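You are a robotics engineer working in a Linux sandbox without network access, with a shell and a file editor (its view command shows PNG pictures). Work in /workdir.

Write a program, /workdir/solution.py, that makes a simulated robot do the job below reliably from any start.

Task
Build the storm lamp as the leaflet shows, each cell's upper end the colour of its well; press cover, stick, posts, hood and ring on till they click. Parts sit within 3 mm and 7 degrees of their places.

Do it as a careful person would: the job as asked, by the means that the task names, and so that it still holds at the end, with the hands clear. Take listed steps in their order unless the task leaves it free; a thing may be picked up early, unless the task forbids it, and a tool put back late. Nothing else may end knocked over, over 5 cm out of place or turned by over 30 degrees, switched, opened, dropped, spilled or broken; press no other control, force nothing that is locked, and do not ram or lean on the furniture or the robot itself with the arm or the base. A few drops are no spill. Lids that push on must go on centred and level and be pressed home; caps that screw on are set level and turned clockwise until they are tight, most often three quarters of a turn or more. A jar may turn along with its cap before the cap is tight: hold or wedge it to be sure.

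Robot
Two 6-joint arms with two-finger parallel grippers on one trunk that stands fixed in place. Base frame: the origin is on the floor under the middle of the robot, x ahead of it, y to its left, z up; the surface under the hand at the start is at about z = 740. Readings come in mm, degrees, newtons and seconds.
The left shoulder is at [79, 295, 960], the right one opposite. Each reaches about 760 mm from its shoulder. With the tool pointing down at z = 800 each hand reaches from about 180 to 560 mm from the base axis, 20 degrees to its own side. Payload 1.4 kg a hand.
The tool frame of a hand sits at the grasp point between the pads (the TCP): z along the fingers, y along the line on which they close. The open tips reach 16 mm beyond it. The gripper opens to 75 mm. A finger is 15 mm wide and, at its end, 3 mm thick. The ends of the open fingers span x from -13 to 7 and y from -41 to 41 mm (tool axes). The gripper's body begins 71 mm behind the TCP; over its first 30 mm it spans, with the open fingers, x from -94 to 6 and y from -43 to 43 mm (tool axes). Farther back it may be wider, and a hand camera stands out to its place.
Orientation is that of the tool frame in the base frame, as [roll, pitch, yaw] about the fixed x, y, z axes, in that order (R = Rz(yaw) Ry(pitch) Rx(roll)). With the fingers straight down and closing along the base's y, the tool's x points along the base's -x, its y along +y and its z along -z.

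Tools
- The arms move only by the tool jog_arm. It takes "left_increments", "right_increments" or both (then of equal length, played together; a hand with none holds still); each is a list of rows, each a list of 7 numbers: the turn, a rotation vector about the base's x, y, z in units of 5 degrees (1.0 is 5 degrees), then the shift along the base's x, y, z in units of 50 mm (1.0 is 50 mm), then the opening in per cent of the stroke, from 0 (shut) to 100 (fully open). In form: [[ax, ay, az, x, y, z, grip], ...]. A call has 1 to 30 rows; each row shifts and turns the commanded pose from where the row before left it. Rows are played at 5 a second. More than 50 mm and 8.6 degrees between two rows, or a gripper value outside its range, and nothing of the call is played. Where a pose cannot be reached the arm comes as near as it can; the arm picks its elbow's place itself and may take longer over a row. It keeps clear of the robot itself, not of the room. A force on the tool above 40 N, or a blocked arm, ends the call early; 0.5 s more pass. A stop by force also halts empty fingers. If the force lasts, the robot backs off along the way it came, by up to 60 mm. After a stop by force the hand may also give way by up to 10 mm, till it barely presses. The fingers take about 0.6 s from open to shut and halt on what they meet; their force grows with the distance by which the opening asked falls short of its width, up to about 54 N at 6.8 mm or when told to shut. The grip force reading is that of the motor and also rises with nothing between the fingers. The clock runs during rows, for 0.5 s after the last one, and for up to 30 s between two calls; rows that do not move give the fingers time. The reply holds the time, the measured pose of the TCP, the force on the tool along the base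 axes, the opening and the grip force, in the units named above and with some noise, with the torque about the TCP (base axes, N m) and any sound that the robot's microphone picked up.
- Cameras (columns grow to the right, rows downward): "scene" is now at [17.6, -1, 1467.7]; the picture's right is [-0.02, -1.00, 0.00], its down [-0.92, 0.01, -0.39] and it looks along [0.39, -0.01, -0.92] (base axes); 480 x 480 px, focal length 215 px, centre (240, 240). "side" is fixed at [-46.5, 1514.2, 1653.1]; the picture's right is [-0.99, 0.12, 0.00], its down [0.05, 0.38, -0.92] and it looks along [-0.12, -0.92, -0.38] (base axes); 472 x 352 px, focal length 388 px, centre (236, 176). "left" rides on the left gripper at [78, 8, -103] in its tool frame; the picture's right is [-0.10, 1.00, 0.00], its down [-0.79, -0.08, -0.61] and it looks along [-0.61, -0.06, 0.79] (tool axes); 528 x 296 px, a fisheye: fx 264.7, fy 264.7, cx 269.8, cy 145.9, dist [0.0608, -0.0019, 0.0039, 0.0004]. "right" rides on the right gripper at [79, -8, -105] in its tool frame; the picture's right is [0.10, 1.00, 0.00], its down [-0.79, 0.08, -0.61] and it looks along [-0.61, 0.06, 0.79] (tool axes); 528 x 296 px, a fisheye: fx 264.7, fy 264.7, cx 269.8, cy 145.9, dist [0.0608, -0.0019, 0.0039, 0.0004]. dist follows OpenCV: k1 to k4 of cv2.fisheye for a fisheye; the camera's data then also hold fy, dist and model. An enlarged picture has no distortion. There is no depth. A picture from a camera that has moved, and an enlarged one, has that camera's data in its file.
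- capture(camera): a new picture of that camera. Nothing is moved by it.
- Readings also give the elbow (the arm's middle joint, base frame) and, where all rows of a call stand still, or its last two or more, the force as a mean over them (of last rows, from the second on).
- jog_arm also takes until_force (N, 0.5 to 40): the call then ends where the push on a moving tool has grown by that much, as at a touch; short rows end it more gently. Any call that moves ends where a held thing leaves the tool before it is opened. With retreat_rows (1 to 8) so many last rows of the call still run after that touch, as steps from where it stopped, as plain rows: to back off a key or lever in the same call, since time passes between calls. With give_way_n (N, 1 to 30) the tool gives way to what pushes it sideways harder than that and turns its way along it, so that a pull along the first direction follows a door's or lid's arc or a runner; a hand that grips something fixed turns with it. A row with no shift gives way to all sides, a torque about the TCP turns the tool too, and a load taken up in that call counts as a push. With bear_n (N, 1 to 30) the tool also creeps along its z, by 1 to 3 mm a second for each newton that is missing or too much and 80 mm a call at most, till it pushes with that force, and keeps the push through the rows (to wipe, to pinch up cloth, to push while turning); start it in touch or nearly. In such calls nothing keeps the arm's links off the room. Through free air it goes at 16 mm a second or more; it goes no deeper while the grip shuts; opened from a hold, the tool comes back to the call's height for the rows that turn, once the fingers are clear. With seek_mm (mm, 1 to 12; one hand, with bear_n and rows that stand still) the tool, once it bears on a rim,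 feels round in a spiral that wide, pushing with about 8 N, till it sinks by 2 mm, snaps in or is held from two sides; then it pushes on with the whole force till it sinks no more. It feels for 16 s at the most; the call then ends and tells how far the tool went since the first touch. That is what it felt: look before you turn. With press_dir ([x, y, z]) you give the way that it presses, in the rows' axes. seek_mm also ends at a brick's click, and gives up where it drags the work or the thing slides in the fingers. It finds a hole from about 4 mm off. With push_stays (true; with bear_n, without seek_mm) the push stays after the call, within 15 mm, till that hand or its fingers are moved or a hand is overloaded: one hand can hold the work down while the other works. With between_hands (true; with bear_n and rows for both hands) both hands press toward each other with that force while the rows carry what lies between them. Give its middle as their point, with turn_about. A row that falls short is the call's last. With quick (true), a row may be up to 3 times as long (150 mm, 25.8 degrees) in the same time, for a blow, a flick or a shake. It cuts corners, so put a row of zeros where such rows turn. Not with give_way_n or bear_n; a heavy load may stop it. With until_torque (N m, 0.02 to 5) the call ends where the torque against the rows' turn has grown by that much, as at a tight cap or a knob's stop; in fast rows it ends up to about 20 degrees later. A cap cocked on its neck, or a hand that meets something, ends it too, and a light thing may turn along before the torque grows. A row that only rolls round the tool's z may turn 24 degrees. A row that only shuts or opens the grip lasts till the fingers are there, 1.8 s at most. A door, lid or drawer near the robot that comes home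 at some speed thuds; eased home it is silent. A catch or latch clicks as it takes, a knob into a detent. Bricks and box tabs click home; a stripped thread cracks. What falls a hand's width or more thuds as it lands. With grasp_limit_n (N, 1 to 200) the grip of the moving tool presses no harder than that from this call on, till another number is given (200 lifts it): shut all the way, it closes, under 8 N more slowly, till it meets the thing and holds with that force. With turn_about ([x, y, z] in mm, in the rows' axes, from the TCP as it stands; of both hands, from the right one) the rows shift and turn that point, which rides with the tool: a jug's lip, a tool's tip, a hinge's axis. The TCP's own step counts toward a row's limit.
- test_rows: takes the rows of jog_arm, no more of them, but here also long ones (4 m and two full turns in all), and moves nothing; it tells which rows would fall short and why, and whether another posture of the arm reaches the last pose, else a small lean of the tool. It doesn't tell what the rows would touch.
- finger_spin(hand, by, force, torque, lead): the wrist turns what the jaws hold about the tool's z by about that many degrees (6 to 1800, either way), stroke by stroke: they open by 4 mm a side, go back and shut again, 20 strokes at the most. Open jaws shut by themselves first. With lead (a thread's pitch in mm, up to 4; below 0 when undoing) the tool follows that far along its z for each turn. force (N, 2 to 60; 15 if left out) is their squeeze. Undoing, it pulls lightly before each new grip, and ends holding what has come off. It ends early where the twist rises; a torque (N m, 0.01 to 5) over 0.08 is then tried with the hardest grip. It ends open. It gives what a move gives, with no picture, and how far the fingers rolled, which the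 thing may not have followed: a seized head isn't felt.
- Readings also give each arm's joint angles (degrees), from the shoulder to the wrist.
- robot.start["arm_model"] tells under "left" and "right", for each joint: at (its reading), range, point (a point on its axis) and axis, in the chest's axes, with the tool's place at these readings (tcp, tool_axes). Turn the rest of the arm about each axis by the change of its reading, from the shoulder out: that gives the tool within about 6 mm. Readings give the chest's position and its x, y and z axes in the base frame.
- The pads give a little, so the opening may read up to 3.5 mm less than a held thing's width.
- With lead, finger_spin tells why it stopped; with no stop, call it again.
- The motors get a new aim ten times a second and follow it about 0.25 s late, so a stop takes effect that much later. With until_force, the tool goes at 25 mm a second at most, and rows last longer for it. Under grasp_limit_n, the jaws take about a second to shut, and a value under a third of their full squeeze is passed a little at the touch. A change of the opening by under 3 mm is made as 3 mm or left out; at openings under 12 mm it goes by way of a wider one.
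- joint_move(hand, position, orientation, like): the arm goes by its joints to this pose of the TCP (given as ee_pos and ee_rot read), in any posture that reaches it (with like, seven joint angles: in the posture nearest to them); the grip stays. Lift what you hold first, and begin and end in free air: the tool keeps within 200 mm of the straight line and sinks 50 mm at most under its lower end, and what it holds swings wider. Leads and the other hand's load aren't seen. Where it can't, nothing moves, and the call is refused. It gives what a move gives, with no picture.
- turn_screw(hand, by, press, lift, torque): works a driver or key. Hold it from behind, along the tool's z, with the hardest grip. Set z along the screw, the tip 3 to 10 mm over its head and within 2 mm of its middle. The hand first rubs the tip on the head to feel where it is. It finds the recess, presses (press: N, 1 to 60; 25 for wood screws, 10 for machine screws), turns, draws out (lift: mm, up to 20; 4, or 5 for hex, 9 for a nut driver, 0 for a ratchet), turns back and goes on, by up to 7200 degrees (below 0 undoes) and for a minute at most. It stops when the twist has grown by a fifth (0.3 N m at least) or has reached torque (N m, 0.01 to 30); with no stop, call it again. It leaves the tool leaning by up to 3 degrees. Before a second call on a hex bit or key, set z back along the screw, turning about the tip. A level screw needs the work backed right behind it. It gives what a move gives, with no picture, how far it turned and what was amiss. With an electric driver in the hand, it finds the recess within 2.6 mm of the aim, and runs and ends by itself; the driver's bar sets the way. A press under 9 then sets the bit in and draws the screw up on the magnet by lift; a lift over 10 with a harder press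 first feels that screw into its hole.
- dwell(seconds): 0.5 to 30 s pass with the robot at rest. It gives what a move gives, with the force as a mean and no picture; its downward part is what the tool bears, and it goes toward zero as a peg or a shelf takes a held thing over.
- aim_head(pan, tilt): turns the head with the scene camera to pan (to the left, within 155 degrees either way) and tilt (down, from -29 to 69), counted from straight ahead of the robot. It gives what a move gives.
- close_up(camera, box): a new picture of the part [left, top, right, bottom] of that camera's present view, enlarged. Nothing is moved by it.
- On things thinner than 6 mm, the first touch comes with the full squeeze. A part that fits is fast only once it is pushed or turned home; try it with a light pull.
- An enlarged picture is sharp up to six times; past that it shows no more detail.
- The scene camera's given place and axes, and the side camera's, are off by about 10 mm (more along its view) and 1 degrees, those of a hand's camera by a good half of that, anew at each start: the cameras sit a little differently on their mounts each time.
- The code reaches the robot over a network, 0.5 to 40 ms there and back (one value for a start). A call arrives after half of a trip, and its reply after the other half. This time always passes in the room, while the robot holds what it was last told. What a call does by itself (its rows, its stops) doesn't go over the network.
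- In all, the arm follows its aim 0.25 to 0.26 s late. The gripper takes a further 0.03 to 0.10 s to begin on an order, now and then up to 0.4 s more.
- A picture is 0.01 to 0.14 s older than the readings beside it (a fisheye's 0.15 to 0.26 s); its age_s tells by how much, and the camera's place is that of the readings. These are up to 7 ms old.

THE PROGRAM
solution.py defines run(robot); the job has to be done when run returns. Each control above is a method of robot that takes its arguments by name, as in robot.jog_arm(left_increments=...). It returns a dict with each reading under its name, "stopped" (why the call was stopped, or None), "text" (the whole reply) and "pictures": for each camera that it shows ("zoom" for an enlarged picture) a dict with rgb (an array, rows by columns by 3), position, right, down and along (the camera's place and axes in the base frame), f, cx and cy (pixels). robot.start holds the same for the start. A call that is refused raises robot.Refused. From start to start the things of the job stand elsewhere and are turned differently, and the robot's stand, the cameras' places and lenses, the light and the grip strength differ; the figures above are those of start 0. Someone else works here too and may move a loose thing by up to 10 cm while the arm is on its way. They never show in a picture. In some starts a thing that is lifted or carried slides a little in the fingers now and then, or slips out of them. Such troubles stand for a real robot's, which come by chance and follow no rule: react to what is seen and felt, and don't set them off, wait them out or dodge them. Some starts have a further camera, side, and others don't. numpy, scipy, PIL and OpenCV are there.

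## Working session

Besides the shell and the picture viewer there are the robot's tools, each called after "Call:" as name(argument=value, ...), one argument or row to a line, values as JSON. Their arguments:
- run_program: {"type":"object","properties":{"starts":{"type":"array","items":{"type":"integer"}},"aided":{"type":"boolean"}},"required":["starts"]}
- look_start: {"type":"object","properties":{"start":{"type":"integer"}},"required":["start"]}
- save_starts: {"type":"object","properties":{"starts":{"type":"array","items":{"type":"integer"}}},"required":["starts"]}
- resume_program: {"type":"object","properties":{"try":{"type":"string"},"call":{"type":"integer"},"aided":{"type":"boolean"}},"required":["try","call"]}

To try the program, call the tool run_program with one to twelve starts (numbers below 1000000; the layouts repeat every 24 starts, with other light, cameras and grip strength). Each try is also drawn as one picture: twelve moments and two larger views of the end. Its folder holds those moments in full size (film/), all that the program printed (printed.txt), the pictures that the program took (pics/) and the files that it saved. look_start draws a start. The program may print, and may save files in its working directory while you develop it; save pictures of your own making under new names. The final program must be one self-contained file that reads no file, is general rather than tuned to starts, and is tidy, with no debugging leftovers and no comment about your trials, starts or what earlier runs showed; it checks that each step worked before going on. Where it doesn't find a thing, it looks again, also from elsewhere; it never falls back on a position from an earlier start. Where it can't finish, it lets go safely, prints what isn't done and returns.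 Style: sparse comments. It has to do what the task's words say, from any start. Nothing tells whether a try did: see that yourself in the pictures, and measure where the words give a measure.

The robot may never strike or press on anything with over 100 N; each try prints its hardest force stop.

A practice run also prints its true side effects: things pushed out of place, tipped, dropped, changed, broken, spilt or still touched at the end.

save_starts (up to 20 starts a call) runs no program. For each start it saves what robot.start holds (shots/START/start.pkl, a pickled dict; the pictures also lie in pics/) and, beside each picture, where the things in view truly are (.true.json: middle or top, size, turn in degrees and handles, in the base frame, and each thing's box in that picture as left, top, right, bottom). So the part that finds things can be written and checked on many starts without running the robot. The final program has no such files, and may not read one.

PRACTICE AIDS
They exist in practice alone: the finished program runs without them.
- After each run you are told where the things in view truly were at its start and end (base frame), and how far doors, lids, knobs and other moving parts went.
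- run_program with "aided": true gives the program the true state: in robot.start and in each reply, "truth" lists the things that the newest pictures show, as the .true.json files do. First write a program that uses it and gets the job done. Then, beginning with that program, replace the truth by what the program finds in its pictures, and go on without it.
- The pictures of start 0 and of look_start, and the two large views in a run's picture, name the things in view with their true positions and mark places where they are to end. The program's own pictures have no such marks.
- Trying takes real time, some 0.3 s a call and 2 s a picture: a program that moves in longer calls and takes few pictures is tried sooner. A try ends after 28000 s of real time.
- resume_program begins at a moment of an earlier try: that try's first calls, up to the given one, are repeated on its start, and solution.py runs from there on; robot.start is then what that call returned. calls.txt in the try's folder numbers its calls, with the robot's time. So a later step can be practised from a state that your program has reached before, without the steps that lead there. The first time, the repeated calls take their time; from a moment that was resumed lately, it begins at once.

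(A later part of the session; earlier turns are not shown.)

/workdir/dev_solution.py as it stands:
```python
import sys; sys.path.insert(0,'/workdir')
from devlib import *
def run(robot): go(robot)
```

```bash
cd /workdir && sed -n 1180,1620p solution.py
```

```text
            arm.mount = arm.camera.T = inv(arm.chain.shoulder @ arm.chain.pose(arm.q)) @ self.lens[arm].read

    def picture(self, arm, point=None, radius=0):
        """The whole view, or an enlarged one of radius mm round a point of the room."""
        if point is None:
            pic = Picture(self.robot.capture(camera=arm.side)["pictures"][arm.side])
        else:
            lens, P = self.lens[arm], apply(inv(arm.camera.place()), point)
            half = int(np.clip(lens.f * np.arctan(radius / norm(P)), 44, 147))
            x, y = np.clip(lens.pixel(P), half, lens.limit - half).astype(int).tolist()
            reply = self.robot.close_up(camera=arm.side, box=[x - half, y - half, x + half, y + half])
            pic = Picture(reply["pictures"]["zoom"])
        arm.follow(arm.chain.angles(inv(arm.chain.shoulder) @ pic.read @ inv(arm.mount)))
        pic.arm = arm
        return pic

    def scenery(self, camera, *skip):
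        """What may hide a part from a camera."""
        things = [(part.shape, part.place(camera)) for part in self.parts if part not in skip]
        things.append((SHAPES["robot"], inv(camera.place())))
        hands = [(hand_shape(round(arm.width), True), arm.place(camera)) for arm in self.arms if arm not in skip]
        return things + hands

    def match(self, pic, shape, T, doubt, others):
        """The best fit of a shape near the pose T; None where the picture should not show it."""
        edges = Edges(pic, shape, T, others)
        if len(edges.u) < 14:
            return None
        J = edges.rates()
        blur, start = np.sqrt(((J @ doubt) * J).sum(1).mean()), T
        if blur > 3.5:
            draws = self.random.multivariate_normal(np.zeros(6), doubt, int(min(24, 2 * blur)))
            guesses = [T] + [nudge(T, 1.3 * d) for d in draws]
            start = search(pic, shape, guesses, 2.5 * blur * edges.mm, others)[0][1]
        return refine(pic, shape, T, np.linalg.inv(6 * doubt), others, np.clip(1.5 * blur, 2, 4), start)

    def sense(self, pic, body, least=0.15):
        """Fit one body in a picture and correct the filter. Returns the score, or None if it is out of view."""
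        camera, is_hand = pic.arm.camera, body in self.arms
        shape = hand_shape(round(body.width), False) if is_hand else body.shape
        T, others = body.place(camera), self.scenery(camera, body)
        sight = self.match(pic, shape, T, body.doubt(camera) + variance([0.6, 0.6, 0.6, 0.4, 0.4, 0.4]), others)
        if sight is None:
            return None
        if sight.score < 0.22 and not is_hand:
            wider = self.match(pic, shape, T, body.doubt(camera) + variance([2.5, 2.5, 2.5, 2, 2, 2]), others)
            sight = wider if wider.score > 1.25 * sight.score else sight
        believed = sight.score < least or self.take_in(pic, body, sight)
        return sight.score * believed

    def take_in(self, pic, body, sight, movable=True):
        """Correct the filter by a fit. In an unexpected place only a clear fit is believed: the part has moved."""
        camera, line = pic.arm.camera, inv(sight.T)[:3, 3]
        error = variance([0.15, 0.15, 0.15, 0.2, 0.2, 0.2]) * (9 if body in self.arms else 1)
        error[:3, :3] += np.outer(line, line) * 0.007 ** 2
        info = np.linalg.solve(np.eye(6) + sight.info @ error, sight.info)
        if body.surprise(camera, sight.T, info) > 20 and body not in self.arms:
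            if not movable or sight.score * min(1, sight.count / 45) < 0.22:
                return False
            level = body.level()
            moved = np.abs(gap(body.place(camera) @ level, sight.T @ level))
            body.loosen(moved * (1 if body.parent else [1, 1, 0, 0, 0, 1]), level)
        body.observe(camera, sight.T, info / max(1, body.surprise(camera, sight.T, info) / 20))
        return True

    def look(self, arm, point, radius, *bodies, least=0.15):
        pic = self.picture(arm, point, radius)
        return [self.sense(pic, body, least) for body in bodies]

    def visible(self, arm, T, points):
        """What share of the points the arm's camera sees from each pose of the tool."""
        other, cameras = self.other(arm), T @ arm.camera.T
        eyes, rays = cameras[:, None, :3, 3], points - cameras[:, None, :3, 3]
        seen = self.lens[arm].shows(self.lens[arm].pixel(rays @ cameras[:, :3, :3]), 8) & ~hidden_by_robot(eyes, points)
        hand = hand_shape(round(arm.opening), True)
        depth, _ = hand.cast(arm.camera.T[:3, 3], unit(rays @ T[:, :3, :3]).reshape(-1, 3))
        seen &= np.isinf(depth).reshape(seen.shape)
        centres, radii = arm_balls(other, other.q, hand_balls(other.width))
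        lengths, offsets = np.linalg.norm(rays, axis=2), centres - eyes
        along = unit(rays) @ np.swapaxes(offsets, 1, 2)
        seen &= ~(((offsets ** 2).sum(2)[:, None] - along ** 2 < radii ** 2) & (along < lengths[..., None])).any(2)
        return seen.mean(1)

    def viewpoints(self, arm, points, distance, side=None, later=()):
        """Clear postures from which the arm's camera sees these points, best first.

        With side, it looks across that direction; later are postures that the other arm will take.
        """
        n, draw, other, middle = 4000, self.random.uniform, self.other(arm), points.mean(0)
        heading = np.degrees(np.arctan2(*(middle - arm.parent.T[:3, 3])[1::-1]))
        R = Rotation.from_euler("ZY", np.c_[heading + draw(-100, 100, n), draw(-50, 20, n)], degrees=True).as_matrix()
        T = np.tile(np.eye(4), (n, 1, 1))
        T[:, :3, :3] = R = R @ hand_axes(0)
        sights = unit(np.c_[-np.tan(np.radians(draw(20, 48, n))), draw(-0.9, 0.9, n), np.ones(n)])
        reach = distance * draw(1, 2, n)
        T[:, :3, 3] = middle - (R @ (arm.mount[:3, 3] + sights * reach[:, None])[..., None])[..., 0]
        q = arm.posture(T)
        ok = arm.chain.slack(q) > 6
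        q, T, reach = q[ok], T[ok], reach[ok]
        lines = unit(middle - (T @ arm.camera.T)[:, :3, 3])
        cost = reach / distance + np.abs(q - arm.q).max(1) / 150 + 5 * (1 - self.visible(arm, T, points))
        if side is None:
            cost += 3 * (lines[:, 2] + 0.87) ** 2
        else:
            cost += 2 * (lines @ unit(side * [1, 1, 0])) ** 2 + 6 * (lines[:, 2] + 0.42) ** 2
        found, hand = [], hand_balls(arm.opening)
        for batch in np.array_split(np.argsort(cost), len(q) // 150 + 1):
            balls = arm_balls(arm, q[batch], hand)
            room = np.min([self.clearance(arm, q[batch], self.obstacles(), hand)]
                          + [apart(balls, arm_balls(other, p)) - 5 for p in (other.q, *later)], axis=0)
            found += [(cost[i] + max(0, 28 - r) / 15, i) for i, r in zip(batch, room) if r > 12]
            if len(found) > 20:
                break
        return [q[i] for _, i in sorted(found)]

    def view(self, arm, points, distance, side=None, later=()):
        arm.opening = 4
        for q in self.viewpoints(arm, np.array(points), distance, side, later)[:3]:
            path = self.plan_travel(arm, q)
            if path is not None:
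                arm.drive(path)
                return True
        return False


# ---------------------------------------------------------------- finding the parts

SPOTS = np.array([(x, y) for y in (-120, 40, 200, -280, 360, -440) for x in (390, 230, 550)], float)
SHIFTS = (0, 0), (-50, 70), (60, -70)


def patch(spot, half=80, height=TABLE + 20):
    return np.array([[spot[0] + x, spot[1] + y, height] for x in (-half, 0, half) for y in (-half, 0, half)])


def overlap(kind, T, other):
    balls = part_balls(kind, T)
    return (distances(np.vstack([balls[:, :3], apply(T, SHAPES[kind].middle)]), bulk(other))).min() < 0


class Finder(Eyes):
    """The search for the parts on the table."""

    def looker(self, point, swap):
        """Choose an empty hand to look at a point, and take the other one out of its way."""
        central = abs(point[1]) < 200
        arm = self.arms[int(point[1] < 0) ^ bool(swap and central)]
        arm = arm if arm.load is None else self.other(arm)
        if central and abs(self.other(arm).place()[1, 3]) < 250:
            self.park(self.other(arm))
        return arm

    def explore(self, spots, swap=False):
        """Visit spots of the table in turn; yields an enlarged picture of each."""
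        spots = list(map(tuple, spots))
        while spots:
            first = spots[0]
            arm = self.looker(first, swap)
            self.view(arm, patch(first), 300)
            for spot in list(spots):
                eye = arm.camera.place()[:3, 3]
                if spot == first or (norm(eye[:2] - spot) < eye[2] - TABLE
                                     and self.visible(arm, arm.place()[None], patch(spot))[0] > 0.85):
                    spots.remove(spot)
                    yield spot, self.picture(arm, [*spot, TABLE + 20], 150)

    def over_board(self, point):
        return any(distances(np.array([*point[:2], TABLE + 5]), bulk(board)) < 0 for board in self.get("board"))

    def sockets(self, kind):
        """Where the board can hold a part upright."""
        return [apply(board.place(), [x, y, z]) for board in self.get("board") for x, y, r, z in HOLES
                if 0 < r - SHAPES[kind].radius < 1.5]

    def floor(self, kind, point, lying=False):
        """The height at which a part rests at a point; None where it cannot stand."""
        if kind == "board" or not self.over_board(point):
            return TABLE
        return TABLE + 18 if lying else next((p[2] for p in self.sockets(kind) if norm(p[:2] - point[:2]) < 12), None)

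    def sightings(self, pic, spot, kind, rest, others, span=1):
        """The likeliest places near a spot for a part that rests in this way: (merit, sight, pose on the table)."""
        shape, camera, lying = SHAPES[kind], pic.arm.camera, lies(kind, rest)
        middle, eye = apply(rest, shape.middle), camera.place()[:3, 3]
        turns = {"board": range(0, 360, 10) if self.attempt > 1 else (-10, 0, 10), "base": (0, 22, 45, 67)}
        yaws = range(0, 360, 24) if lying else turns.get(kind, (0,))

        def stood(point, yaw):
            return at(*point[:2], self.floor(kind, point, lying) or TABLE, yaw) @ rest

        def slide(point, yaws, reach):
            guesses = [inv(camera.place()) @ stood(point, yaw) for yaw in yaws]
            if Edges(pic, shape, guesses[0], others, 12).share < 0.45:
                return 0, point, 0
            score, T = search(pic, shape, guesses, reach, others)[0]
            T = camera.place() @ T
            ray = apply(T, shape.middle) - eye
            height = apply(stood(point, 0), shape.middle)[2]
            return score, eye + ray * (height - eye[2]) / ray[2] - middle, yaw_of(T @ inv(rest))

        steps = np.arange(-span, span + 1) * 70
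        rough, found = [slide(np.add(spot, d), yaws, 42) for d in itertools.product(steps, steps)], []
        rough = sorted([r for r in rough if self.floor(kind, r[1], lying)], key=lambda r: -r[0])[:3]
        held = [slide(p, (0,), 9) for p in self.sockets(kind) if not lying and norm(p[:2] - spot) < 42 + 110 * span]
        flipped = [(score, point, yaw + 180) for score, point, yaw in rough if lying]
        for score, point, yaw in held + rough + flipped:
            axis = stood(point, yaw)[:3, 2]
            if score < 0.04 or any(norm(point[:2] - T[:2, 3]) < 15 and T[:3, 2] @ axis > 0.8 for _, _, T in found):
                continue
            if lying or kind == "board":
                fine = yaw + np.arange(-12, 13, 3)
            else:
                fine = range(0, 360, 6) if kind in KEYED else (0,)
            T = stood(*slide(point, fine, 10)[1:])
            D = inv(camera.place()) @ T
            A, B = adjoint(inv(D)), adjoint(pose(T[:3, :3].T, shape.middle))
            doubt = A @ camera.doubt() @ A.T + B @ variance([4, 4, 2, 1, 1, 5]) @ B.T
            sight = refine(pic, shape, D, np.linalg.inv(doubt), others)
            share = Edges(pic, shape, sight.T, others).share
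            found.append((sight.score * min(1, share / 0.75), sight, T))
        return sorted(found, key=lambda find: -find[0])

    def strays(self, pic, spot, kind, heights):
        """The likeliest poses near a spot for a part that has fallen onto or against something: (merit, pose)."""
        shape, camera = SHAPES[kind], pic.arm.camera
        C, hands, others = camera.place(), self.scenery(camera, *self.parts), self.scenery(camera)
        rests = [pose(turn([0, 0, yaw]) @ turn([tilt, 0, 0])) @ pose(p=-shape.middle)
                 for tilt, count in ((0, 1), (22, 6), (45, 10), (68, 14), (90, 15))
                 for yaw in np.arange(count) * 360 / count]
        rough, found = [], []
        for x, y, z in itertools.product((-70, 0, 70), (-70, 0, 70), heights):
            guesses = [inv(C) @ at(spot[0] + x, spot[1] + y, z + shape.size / 2) @ rest for rest in rests]
            if Edges(pic, shape, guesses[0], hands, 12).share > 0.45:
                rough += search(pic, shape, guesses, 42, hands, 2)
        twins = [(part.shape, inv(part.place(camera))) for part in self.get(*(CELLS if kind in CELLS else [kind]))]
        for _, T in sorted(rough, key=lambda find: -find[0]):
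            line = apply(T, shape.middle)
            if len(found) < 10 and all(twin.cast(S[:3, 3], unit(S[:3, :3] @ line)[None])[1] < 0 for twin, S in twins):
                A = adjoint(pose(T[:3, :3].T @ swing(UP, line), shape.middle))
                sight = Sight(T)
                for share in (1, 0.4):
                    doubt = A @ variance(share * np.array([3, 3, 14, 8, 8, 8])) @ A.T
                    sight = self.match(pic, shape, sight.T, doubt, others) or Sight(T)
                found.append((sight.score * min(1, Edges(pic, shape, sight.T, others).share / 0.6), C @ sight.T))
        return sorted(found, key=lambda find: -find[0])

    def admit(self, pic, kind, merit, sight, T):
        """Take a sighting into the map, unless something better explains that place."""
        rivals = [part for part in self.parts if "board" not in (kind, part.kind) and overlap(kind, T, part)
                  or kind == part.kind and norm(gap(part.T, T)[:3]) < (1000 if kind == "board" else 42)]
        part = next((part for part in rivals if part.kind == kind and abs(gap(part.T, T)[3:]).max() < 10
                     and norm(gap(part.T, T)[:3]) < 42), None)
        if any(rival.merit > merit for rival in rivals if rival is not part):
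            return
        self.parts = [one for one in self.parts if one not in rivals]
        part = part or Body(self.world, kind, None, T, [0] * 6)
        if part not in rivals or part.merit < min(merit, 0.4):
            self.stand(part, T, 20)
        part.merit = max(part.merit, merit)
        self.parts.append(part)
        if merit > 0.4:
            self.take_in(pic, part, sight, merit == part.merit)

    def taken(self, kind, T, part, hollow=()):
        return kind != "board" and any(overlap(kind, T, one) for one in self.parts
                                       if one is not part and one.kind not in ("board", *hollow))

    def stand(self, part, T, spread):
        part.put(None, T, [0] * 6)
        loose = 3 if self.over_board(T[:3, 3]) and part.kind != "board" or lies(part.kind, T) else 0.2
        part.loosen([spread, spread, loose / 2, loose, loose, 6], part.level())

    def scan(self, pic, spot, kinds):
        for group in [kind for kind in kinds if kind == "board"], [kind for kind in kinds if kind != "board"]:
            finds = []
            for kind in group:
                unsure = [part for part in self.parts if kind == "board" or part.kind != "board"]
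                rest, span = LYING[kind] if kind == "ring" else at(), 2 if kind == "board" else 1
                others = self.scenery(pic.arm.camera, *unsure)
                finds += [(kind, *find) for find in self.sightings(pic, spot, kind, rest, others, span)]
            for find in sorted(finds, key=lambda find: -find[1]):
                if find[1] > 0.24:
                    self.admit(pic, *find)
        self.parts = [part for part in self.parts if self.floor(part.kind, part.T[:3, 3], lies(part.kind, part.T))]

    def missing(self):
        return [kind for kind, count in COUNTS.items() if len(self.get(kind)) < count]

    def survey(self):
        """Look for the missing parts, each time from elsewhere and every third time afresh; whether all are found."""
        afresh = self.attempt % 3 == 0
        if afresh:
            self.parts = []
        for arm in self.arms:
            arm.grip(40)
            self.look(arm, apply(arm.place(), -10 * UP), 65, arm)
        for spot, pic in self.explore(SPOTS + SHIFTS[self.attempt % 3], self.attempt % 2):
            self.scan(pic, spot, COUNTS if afresh else self.missing())
            if not afresh and not self.missing():
                break
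        for kind, count in COUNTS.items():
            for part in sorted(self.get(kind), key=lambda part: -part.merit):
                if not part.sure and sum(one.sure for one in self.get(kind)) < count:
                    part.sure = part.merit > 0.45 and kind not in ("base", "cover", "ring") or self.inspect(part)
                if not part.sure:
                    self.parts.remove(part)
        return not self.missing()

    def chart(self):
        """Add what stands in the board, and bound the work area."""
        board, = self.get("board")
        self.root, = self.get("base")
        self.area = np.vstack([part_balls(part.kind, part.T)[:, :2] for part in self.parts if part is not board]
                              + [apply(board.T, box((-125, 125), (-65, 65), (0,)))[:, :2]])
        for kind, (x, y, _, z) in zip(("post", "post", "stick"), (HOLES[4], HOLES[5], HOLES[7])):
            self.parts.append(Body(self.world, kind, board, at(x, y, z), [0.5, 0.5, 0.5, 1, 1, 1]))
            self.parts[-1].attach(None)
        self.leaflet = board.T[1, 3] - 155
        self.furnish()

    def close_looks(self, points, size, steep=2):
        """Yields enlarged pictures of some points of the room, each from another side."""
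        middle = np.mean(points, axis=0)
        for attempt in range(4):
            arm = self.looker(middle, attempt % 2)
            if self.view(arm, points, 200 + size, self.random.normal(size=3) if attempt >= steep else None):
                yield self.picture(arm, middle, size + 40)

    def inspect(self, part):
        """Make sure of a loose part from close by, and of which way round it is."""
        shape, T = part.shape, part.place()
        middle, lying = apply(T, shape.middle), lies(part.kind, T)
        rest = LYING[part.kind] if lying else at()
        for pic in self.close_looks(patch(middle, shape.size), shape.size):
            others = self.scenery(pic.arm.camera, part)
            finds = [(*find, kind) for kind in (CELLS if part.kind in CELLS and not lying else [part.kind])
                     for find in self.sightings(pic, middle[:2], kind, rest, others, 0)]
            merit, sight, T, kind = max(finds, key=lambda find: find[0], default=(0, None, None, None))
            if merit > 0.27 and kind == part.kind and not self.taken(kind, T, part):
                part.merit = merit
                self.stand(part, T, 10)
                self.take_in(pic, part, sight)
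                if part.kind not in MARKS or self.read_marks(pic, part):
                    return True
        return False

    def pin_down(self, part, T):
        """Make sure, from several sides, of a part that rests askew or on something."""
        shape, good, turned = part.shape, 0, part.kind not in ("cover", "hood")
        part.put(None, T, [8] * 6, pose(p=shape.middle))
        middle = apply(T, shape.middle)
        for count, pic in enumerate(self.close_looks(patch(middle, shape.size, middle[2]), shape.size, 1)):
            camera = pic.arm.camera
            if (self.sense(pic, part, 0.22) or 0) > 0.25:
                good += 1
                if not turned:
                    T, others = part.place(camera), self.scenery(camera, part)
                    yaw = max(range(0, 180, 5), key=lambda yaw: search(pic, shape, [T @ at(yaw=yaw)], 1, others)[0][0])
                    part.attach(None, at(yaw=yaw))
                    part.loosen([0, 0, 0, 0, 0, 4])
                    self.sense(pic, part)
                    turned = part.kind not in MARKS or self.read_marks(pic, part)
            if good > 1 and turned or good < count:
                break
        return good > 1 and turned and self.can_rest(part) and not self.taken(part.kind, part.place(), part, BROAD)

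    def can_rest(self, part):
        """Whether a part lies over the table, and is borne on all sides of its middle."""
        balls = part_balls(part.kind, part.place())
        room = distances(balls[:, :3], self.obstacles(part)) - balls[:, 3]
        sides = np.array([turn([0, 0, a])[0, :2] for a in range(0, 360, 30)])
        borne = (balls[room < 9, :2] - part.middle()[:2]) @ sides.T
        return (balls[:, 2] - balls[:, 3]).min() > TABLE - 7 and borne.max(0, initial=-99).min() > -10

    def read_marks(self, pic, part):
        """Turn the base or the cover to where its key or arrow shows, and read the wells' colours."""
        camera, (mark, period) = pic.arm.camera, MARKS[part.kind]
        others, scores = self.scenery(camera, part), {}
        for yaw in range(0, 360, period):
            T = part.place(camera) @ at(yaw=yaw)
            sight = refine(pic, mark, T, [0.3] * 5 + [1], others + [(part.shape, T)], 2)
            scores[yaw] = sight.score
        second, best = sorted(scores, key=scores.get)[-2:]
        if scores[best] < max(0.25, scores[second] + 0.15):
            return False
        part.attach(None, at(yaw=best))
        if part.kind == "base":
            around = np.radians(np.arange(0, 360, 10))
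            rim = np.c_[14.5 * np.cos(around), 14.5 * np.sin(around), 33.7 + 0 * around]
            pixels = [pic.pixel(apply(part.place(camera) @ at(x, y), rim)).clip(0, pic.limit).astype(int)
                      for x, y in WELLS]
            red = np.array([pic.kinds[u[:, 1], u[:, 0], STUFF["R"]].mean() for u in pixels])
            if np.diff(np.sort(red))[1] < 0.12:
                return False
            self.wells = ["R" if value > np.median(red) else "K" for value in red]
            part.shape = base_shape(self.wells)
        return True

    def recognise(self, pic, spot, part, heights):
        """Whether a missing part is near a spot: standing, lying, or fallen onto something at one of these heights."""
        kind, others = part.kind, self.scenery(pic.arm.camera)
        rests = [rest for rest in (at(), LYING.get(kind))[kind == "ring":] if rest is not None]

        def resting(spot, span):
            finds = [(merit, T) for rest in rests for merit, _, T in self.sightings(pic, spot, kind, rest, others, span)
                     if not self.taken(kind, T, part)]
            return max(finds, key=lambda find: find[0], default=(0, None))

        merit, T = resting(spot, 1)
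        fallen = self.strays(pic, spot, kind, heights)[:1] if merit < 0.4 and kind not in ("board", "base") else []
        for _, S in fallen:
            merit, T = max((merit, T), resting(apply(S, part.shape.middle)[:2], 0), key=lambda find: find[0])
        fallen = [(worth, S) for worth, S in fallen if worth > 0.27]
        if any(0.8 * worth > merit and self.pin_down(part, S) for worth, S in fallen):
            return True
        if merit > 0.26:
            self.stand(part, T, 10)
            if self.inspect(part):
                return True
        return any(0.8 * worth <= merit and self.pin_down(part, S) for worth, S in fallen)

    def find(self, part):
        """Look for a part that has moved or fallen, from where it last was outwards."""
        last = part.middle()[:2]
        low, high = self.area.min(0) - 110, self.area.max(0) + 110
        self.parts.remove(part)
        try:
            for attempt, shift in enumerate(SHIFTS[:2]):
                spots = [spot for spot in SPOTS + shift if (spot > low).all() and (spot < high).all()]
                spots.sort(key=lambda spot: norm(spot - last))
                for spot, pic in self.explore([last] + spots, attempt):
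                    tops = [apply(one.place(), BULK[one.kind][0][-1] * UP) for one in self.get(*BROAD)]
                    highest = max([top[2] for top in tops if norm(top[:2] - spot) < 150], default=TABLE)
                    if self.recognise(pic, spot, part, np.arange(TABLE + 5, highest + 25, 40)):
                        return self.furnish(part_balls(part.kind, part.place())[:, :2] if part.kind != "board" else ())
            raise Trouble("the %s is lost" % part.kind)
        finally:
            self.parts.append(part)


# ---------------------------------------------------------------- handling
```

```bash
cd /workdir && cp solution.py final_c.py && cp dev_solution.py solution.py && cat devlib.py | head -150
```

```text
# development harness: logging, overlays, truth, checkpoints
from lib import *
class Link:
    def __init__(s,robot,n=0): s.r=robot; s.start=robot.start; s.n=n; s.truth={}; s.Refused=robot.Refused; s.keep(robot.start)
    def keep(s,r):
        if r.get('truth'):
            new=r['truth']['things'] if isinstance(r['truth'],dict) else r['truth']; names={t['name'] for t in new}
            s.things=[t for t in s.__dict__.get('things',[]) if t['name'] not in names]+list(new)
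            for t in (r['truth']['things'] if isinstance(r['truth'],dict) else r['truth']):
                if t['name'] in NAMES and 8<t['tilt'] and t['centre'][2]<800 and not (t['name']=='carrying ring' and t['centre'][2]<750):
                    key=(t['name'],round(t['tilt']/10),round(t['centre'][0]/20),round(t['centre'][1]/20))
                    if key not in s.truth: s.truth[key]=1; print(s.n,'TRUTH',t['name'],t['centre'],t['tilt'],file=LOG)
    def __getattr__(s,k):
        if k.startswith('_') or k in('r','last','things'): raise AttributeError(k)
        def f(**kw):
            s.n+=1; r=getattr(s.r,k)(**kw); s.keep(r)
            if k=='test_rows' and 'every row' not in r['text']: print('   ',s.n,'TEST',r['text'][:600],file=LOG)
            if k=='jog_arm' and fmt(r['text']) not in('','heard: snap') and not (r['stopped'] or 'out of reach' in r['text']): print('   ',s.n,'TEXT',fmt(r['text'])[:300],file=LOG)
            if k=='jog_arm' and (r['stopped'] or 'out of reach' in r['text']): print(s.n,'STOP',fmt(r['text'])[:500],file=LOG)
            return r
        return f
    def __getstate__(s): return {'n':s.n}
LOG=open('log.txt','a',buffering=1)
def fmt(w):
    if isinstance(w,str) and '\n' in w: return ' | '.join(l[:110] for l in w.split('\n') if not l.startswith(('left','right','chest','head','time','stops so')) or 'reach' in l)
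    return '%.2f'%w if isinstance(w,float) else str(np.round(w,1)) if isinstance(w,np.ndarray) else str(w)
KEEP=True; FURNISH=True
class Dev:
    def say(s,*w): print(s.robot.n,*map(fmt,w),file=LOG)
    def mind(s,body,camera,sight,info): sight.surprise=body.surprise(camera,sight.T,info)
    def note(s,pic,body,shape,T,sight):
        print('   ',s.robot.n,pic.arm.side[0],body.kind,'score %.2f n %d sur %.0f'%(sight.score,sight.count,getattr(sight,'surprise',-1)),gap(T,sight.T).round(1),file=LOG)
        os.makedirs('ov',exist_ok=True)
        pic.im=draw(pic,[(shape,sight.T)],1,s.scenery(pic.arm.camera,body),getattr(pic,'im',None),9,(255,0,255) if sight.score>.2 else (0,0,255))
        Image.fromarray(pic.im).save('ov/%04d.jpg'%s.robot.n,quality=88)
        if KEEP:
            os.makedirs('fits',exist_ok=True); c=pic.arm.camera
            pic.fits={**getattr(pic,'fits',{}),(body.kind,body.cols.start):(T,sight.T,sight.score)}
            data=dict(png=cv2.imencode('.png',pic.rgb)[1],f=pic.f,dist=pic.dist,cx=pic.centre[0]+.5,cy=pic.centre[1]+.5,right=pic.read[:3,0],down=pic.read[:3,1],along=pic.read[:3,2],position=pic.read[:3,3])
            pickle.dump(dict(data=data,side=pic.arm.side,fits=pic.fits,parts={(p.kind,p.cols.start):p.place(c) for p in s.parts},hands=[(round(a.width),a.place(c)) for a in s.arms],cam=c.place()),open('fits/%04d.pkl'%s.robot.n,'wb'))
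    def mark(s,name):
        pickle.dump(s,open('ck_%s_%d.pkl'%(name,s.robot.n),'wb')); s.say('=====',name,'t=%.0f'%time.process_time())
    def versus(s,*parts):
        for p in parts:
            c=[T for n,T,_ in getattr(s.robot,'last',[]) if n==p.kind]
            if c:
                T=min(c,key=lambda T:norm(T[:3,3]-p.place()[:3,3])); s.say('TRUE',p.kind,T[:3,3],yaw_of(T),'est-true',p.place()[:3,3]-T[:3,3])
def resume(robot,file):
    J=pickle.load(open('/workdir/runs/'+file,'rb')); J.robot.__init__(robot,J.robot.n)
    if not hasattr(J,'reached'): J.reached=[]; J.leaflet=J.get('board')[0].T[1,3]-155
    for a in J.arms: a.unsure=getattr(a,'unsure',variance([3]*3+[.1]*15))
    for p in J.parts: p.shape=SHAPES[p.kind] if p.kind!='base' else p.shape
    return J

class J(Dev,Builder): pass
def go(robot,ck=None):
    if isinstance(ck,list):
        ck=min(ck,key=lambda c:sum(norm(a.read_pose[:3,3]-robot.start[a.side+'_ee_pos']) for a in pickle.load(open('/workdir/runs/'+c,'rb')).arms)); print(ck)
    j=resume(robot,ck) if ck else J(Link(robot))
    if ck and j.area is not None and FURNISH: j.furnish()
    if ck and not hasattr(j,'astray'): j.astray=[]; j.attempt=0
    try:
        if not ck: j.prepare()
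        j.build(); print('DONE',j.robot.n)
    except Trouble as e: print('FAILED',j.robot.n,e)
    j.withdraw()
    print('troubles:',[l.strip()[:70] for l in open('log.txt') if 'TROUBLE' in l][:6])

def record():
    drive=Arm.drive; F=open('moves.pkl','ab')
    def d(s,path,push=None,learn=True):
        q0,L=s.q.copy(),s.learnt.copy(); c,way=s.commands(path,push); t=drive(s,path,push,learn)
        pickle.dump(dict(n=s.robot.n,side=s.side,q0=q0,path=np.array(path),cmd=c,way=way,q=s.q.copy(),learnt=L,push=push,learn=learn,load=s.load and s.load.kind,force=s.force,command=s.command,read=s.read_pose),F); F.flush()
        return t
    Arm.drive=d
def inject(kinds,seed=0):
    drive=Arm.drive; rng=np.random.default_rng(seed); kinds=list(kinds)
    def d(s,path,push=None,learn=True):
        if s.load is not None and s.load.kind in kinds and not push and len(path)>7 and np.abs(path[-1]-s.q).max()>12:
            kinds.remove(s.load.kind); k=max(2,int(len(path)*rng.uniform(.15,.75))); drive(s,path[:k],None,False)
            print(s.robot.n,'INJECT drop',s.load.kind,s.load.place()[:3,3].round(),file=LOG); s.grip(s.span+12); s.grip(0)
        return drive(s,path,push,learn)
    Arm.drive=d

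def truth_near(j,part):
    name={'red cell':'lamp cell','black cell':'lamp cell'}.get(part.kind) or [k for k,v in NAMES.items() if v==part.kind][0]
    return [(t['centre'],t['tilt']) for t in getattr(j.robot,'things',[]) if t['name']==name]
def stress(robot,kinds,seed):
    j=J(Link(robot)); rng=np.random.default_rng(seed); j.persist(j.survey,'survey'); j.chart(); j.mark('s0'); res=[]
    def take(part):
        part.seat=None; ways=j.takes(part,part.place())
        if not ways: raise Astray(part) if j.attempt%3==1 else Trouble('no grasp')
        _,arm,G=ways[0]; j.say('take',part.kind,ways[0][0],tilt_of(part.place())); j.pick(arm,part,G); return True
    for kind in kinds:
        part=j.get(kind)[rng.integers(len(j.get(kind)))]; j.astray=[]
        try:
            j.persist(lambda:take(part),'first take'); arm=part.parent
            j.park(j.other(arm))
            for _ in range(60):
                G=j.root.place()@at(*rng.normal(0,15,2),{'red cell':51,'black cell':51,'cover':72}.get(kind,100),rng.uniform(0,360))
                goal=arm.posture(G@inv(part.T)) if not part.sideways else arm.posture(at(*(G[:3,3]-part.place()[:3,3]))@arm.place())
                path=j.plan_travel(arm,goal) if j.elbow_room(arm,goal)>5 else None
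                if path is not None: break
            else: path=arm.straight(lifted(arm.place(),20))
            k=int(len(path)*rng.uniform(.1,1)); rows=arm.rows(arm.commands(path)[0][:k+3])[0]; arm.command=arm.rows(arm.commands(path)[0][:k+3])[1]
            rows=[r[:6]+[0 if i<len(rows)-3 else min(100,(arm.span+14)/.75)] for i,r in enumerate(rows)]
            arm.load=None; arm.opening=min(75,arm.span+14); arm.jog(rows,path[:k+3]); arm.relax(); part.attach(None); n0=j.robot.n
            j.say('DROP',kind,part.place()[:3,3]); j.mark('drop'); j.astray=[part]; j.attempt=1
            try: j.recover(); found='found'
            except Trouble as e: found='LOST'
            mid=apply(part.place(),part.shape.middle); tr=min(truth_near(j,part),key=lambda t:norm(mid-t[0]),default=None)
            r='%s %s %d calls est %s tilt %.0f true %s'%(kind,found,j.robot.n-n0,mid.round(),tilt_of(part.place()),tr if found=='found' else truth_near(j,part))
            if found=='found':
                j.astray=[]
                def again():
                    if part.parent is None: take(part)
                    if part.kind in TOPPLES and not part.sideways: part.parent.grip(40); part.parent.load=None; j.parts.remove(part); return True
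                    j.put_back(part.parent); return True
                try: j.persist(again,'again'); r+=' | ok (%d)'%j.attempt
                except Trouble as e: r+=' | '+str(e)
            else: j.parts.remove(part)
        except Trouble as e: r='%s: %s'%(kind,e)
        j.say('RESULT',r); print(r)
        for arm in j.arms:
            if arm.load is not None: arm.grip(60); j.parts.remove(arm.load); arm.load=None

def shifts(plan,seed):
    """falsify the belief: plan = {step: what}, what in 'lamp','board','part'"""
    rng=np.random.default_rng(seed); plan=dict(plan); fit,put_in=J.fit,J.put_in
    def move(j,group,main,spin):
        others=[pc for p in j.parts if p not in group and p.parent not in j.arms and not any(p.parent is g or (p.parent and p.parent.parent is g) for g in group) for pc in bulk(p)]
        sides=ConvexHull(j.area).equations
        for k in range(4000):
            a,r=rng.uniform(0,6.3),rng.uniform(max(12,70-k/40),100); c=main.place()[:3,3]
            M=at(c[0]+r*np.cos(a),c[1]+r*np.sin(a),0,rng.uniform(-spin,spin))@at(-c[0],-c[1])
            B=part_balls(main.kind,M@main.place()) if main.kind!='board' else np.c_[apply(M@main.place(),box(range(-130,131,26),(-70,0,70),(9,))),np.zeros(33)]
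            if (distances(B[:,:3],others)-B[:,3]).min()>4 and (B[:,:2]@sides[:,:2].T+sides[:,2]).max()<15: break
        else: return j.say('INJECT none')
        for p in group:
            if p.parent is None: p.T=M@p.T
        j.say('INJECT shift',main.kind,main.place()[:3,3]-c,yaw_of(M))
    def f(j,part,seats):
        what=plan.get(12-len(j.todo))
        if what=='board':
            del plan[12-len(j.todo)]; move(j,[p for p in j.parts if p.parent is None and j.over_board(p.T[:3,3])],j.get('board')[0],12)
        if what=='part' and not j.over_board(part.place()[:3,3]):
            del plan[12-len(j.todo)]; move(j,[part],part,60)
        return fit(j,part,seats)
    def g(j,arm):
        if plan.get(12-len(j.todo))=='lamp':
```

Call:
run_program(
  starts=[75,85],
  aided=true,
)

```text
start 75: the program ran to its end; ended at 1420 s after 912 calls; force stops 0; side effects: none; picture: runs/049_start75/film.png
truly, at the start (base frame, mm): lamp base middle [276.0, -161.0, 757.0], turned -75.0 degrees; lamp cell middle [331.0, 100.0, 770.0], turned -12.0 degrees; lamp cell middle [398.0, 214.0, 765.0], turned -144.0 degrees; lamp cell middle [265.0, 20.0, 770.0], turned 90.0 degrees; lamp cell middle [330.0, 20.0, 770.0], turned 90.0 degrees; reflector middle [441.0, -73.0, 753.0], turned 115.0 degrees; clear globe middle [430.0, -352.0, 784.0], turned -114.0 degrees; cell cover middle [292.0, -368.0, 770.0], turned -61.0 degrees; light stick middle [465.0, 100.0, 781.0], turned -90.0 degrees; guard post middle [400.0, 100.0, 798.0], turned -90.0 degrees; guard post middle [400.0, 20.0, 798.0], turned -90.0 degrees; lamp hood middle [423.0, -205.0, 756.0], turned -110.0 degrees; carrying ring middle [246.0, 188.0, 748.0], turned -36.0 degrees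; lamp parts board middle [365.0, 60.0, 749.0], turned -90.0 degrees; storm lamp leaflet middle [624.0, -98.0, 873.0], turned -90.0 degrees; cross divider middle [312.0, 385.0, 782.0], turned -90.0 degrees
truly, at the end (base frame, mm): lamp base middle [275.0, -161.0, 757.0], turned -75.0 degrees; lamp cell middle [299.0, -175.0, 771.0], turned -102.0 degrees; lamp cell middle [253.0, -148.0, 771.0], turned 141.0 degrees; lamp cell middle [289.0, -138.0, 771.0], turned 75.0 degrees; lamp cell middle [263.0, -184.0, 771.0], turned 91.0 degrees; reflector middle [276.0, -162.0, 819.0], turned 115.0 degrees; clear globe middle [275.0, -162.0, 851.0], turned -65.0 degrees; cell cover middle [276.0, -161.0, 796.0], turned -75.0 degrees; light stick middle [276.0, -161.0, 850.0], turned 149.0 degrees; guard post middle [265.0, -123.0, 856.0], turned -30.0 degrees; guard post middle [286.0, -199.0, 856.0], turned 75.0 degrees; lamp hood middle [276.0, -161.0, 912.0], turned -75.0 degrees; carrying ring middle [276.0, -161.0, 949.0], turned -75.0 degrees; cross divider middle [364.0, 385.0, 782.0], turned -90.0 degrees; short mould wall middle [420.0, 385.0, 771.0], turned -90.0 degrees; cross divider middle [312.0, 385.0, 782.0], turned -90.0 degrees
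DONE 908
troubles: ['572 TROUBLE the right arm was stopped']

start 85: the program ran to its end; ended at 1180 s after 759 calls; force stops 0; side effects: none; picture: runs/049_start85/film.png
truly, at the start (base frame, mm): lamp base middle [402.0, -92.0, 757.0], turned -70.0 degrees; lamp cell middle [523.0, 184.0, 765.0], turned -13.0 degrees; lamp cell middle [391.0, 203.0, 765.0], turned 43.0 degrees; lamp cell middle [315.0, 20.0, 770.0], turned 90.0 degrees; lamp cell middle [380.0, 20.0, 770.0], turned 90.0 degrees; reflector middle [451.0, -365.0, 753.0], turned 131.0 degrees; clear globe middle [470.0, -464.0, 784.0], turned 63.0 degrees; cell cover middle [343.0, -234.0, 770.0], turned -135.0 degrees; light stick middle [515.0, 100.0, 781.0], turned -90.0 degrees; guard post middle [450.0, 100.0, 798.0], turned -90.0 degrees; guard post middle [450.0, 20.0, 798.0], turned -90.0 degrees; lamp hood middle [474.0, -218.0, 756.0], turned -4.0 degrees; carrying ring middle [527.0, -107.0, 748.0], turned 27.0 degrees; cross divider middle [310.0, 385.0, 782.0], turned -90.0 degrees; cross divider middle [362.0, 385.0, 782.0], turned -90.0 degrees; cross divider middle [414.0, 385.0, 782.0], turned -90.0 degrees
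truly, at the end (base frame, mm): lamp base middle [401.0, -91.0, 757.0], turned -70.0 degrees; lamp cell middle [377.0, -79.0, 771.0], turned -83.0 degrees; lamp cell middle [425.0, -102.0, 771.0], turned 3.0 degrees; lamp cell middle [412.0, -67.0, 771.0], turned 80.0 degrees; lamp cell middle [390.0, -114.0, 771.0], turned 65.0 degrees; reflector middle [401.0, -91.0, 819.0], turned 167.0 degrees; clear globe middle [401.0, -91.0, 851.0], turned 129.0 degrees; cell cover middle [401.0, -91.0, 796.0], turned -70.0 degrees; light stick middle [401.0, -91.0, 850.0], turned -114.0 degrees; guard post middle [387.0, -54.0, 856.0], turned -130.0 degrees; guard post middle [415.0, -128.0, 856.0], turned -10.0 degrees; lamp hood middle [401.0, -91.0, 912.0], turned -69.0 degrees; carrying ring middle [401.0, -91.0, 949.0], turned -69.0 degrees; cross divider middle [362.0, 385.0, 782.0], turned -90.0 degrees; cross divider middle [414.0, 385.0, 782.0], turned -90.0 degrees; cross divider middle [310.0, 385.0, 782.0], turned -90.0 degrees
DONE 754
troubles: ['670 TROUBLE the ring sits badly in the fingers', '676 TROUBLE the ring sits badly in the fingers', "686 TROUBLE out of the left arm's reach"]
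```

```bash
cd /workdir && cp final_c.py solution.py && python lint.py solution.py && grep -n "^import\|^from\|open(" solution.py
```

```text
unused def run 2317
unused const _
long []
blank runs [] trailing []
7:import contextlib
8:import functools
9:import itertools
11:import cv2
12:import numpy as np
13:from scipy.spatial import ConvexHull
14:from scipy.spatial.transform import Rotation
```

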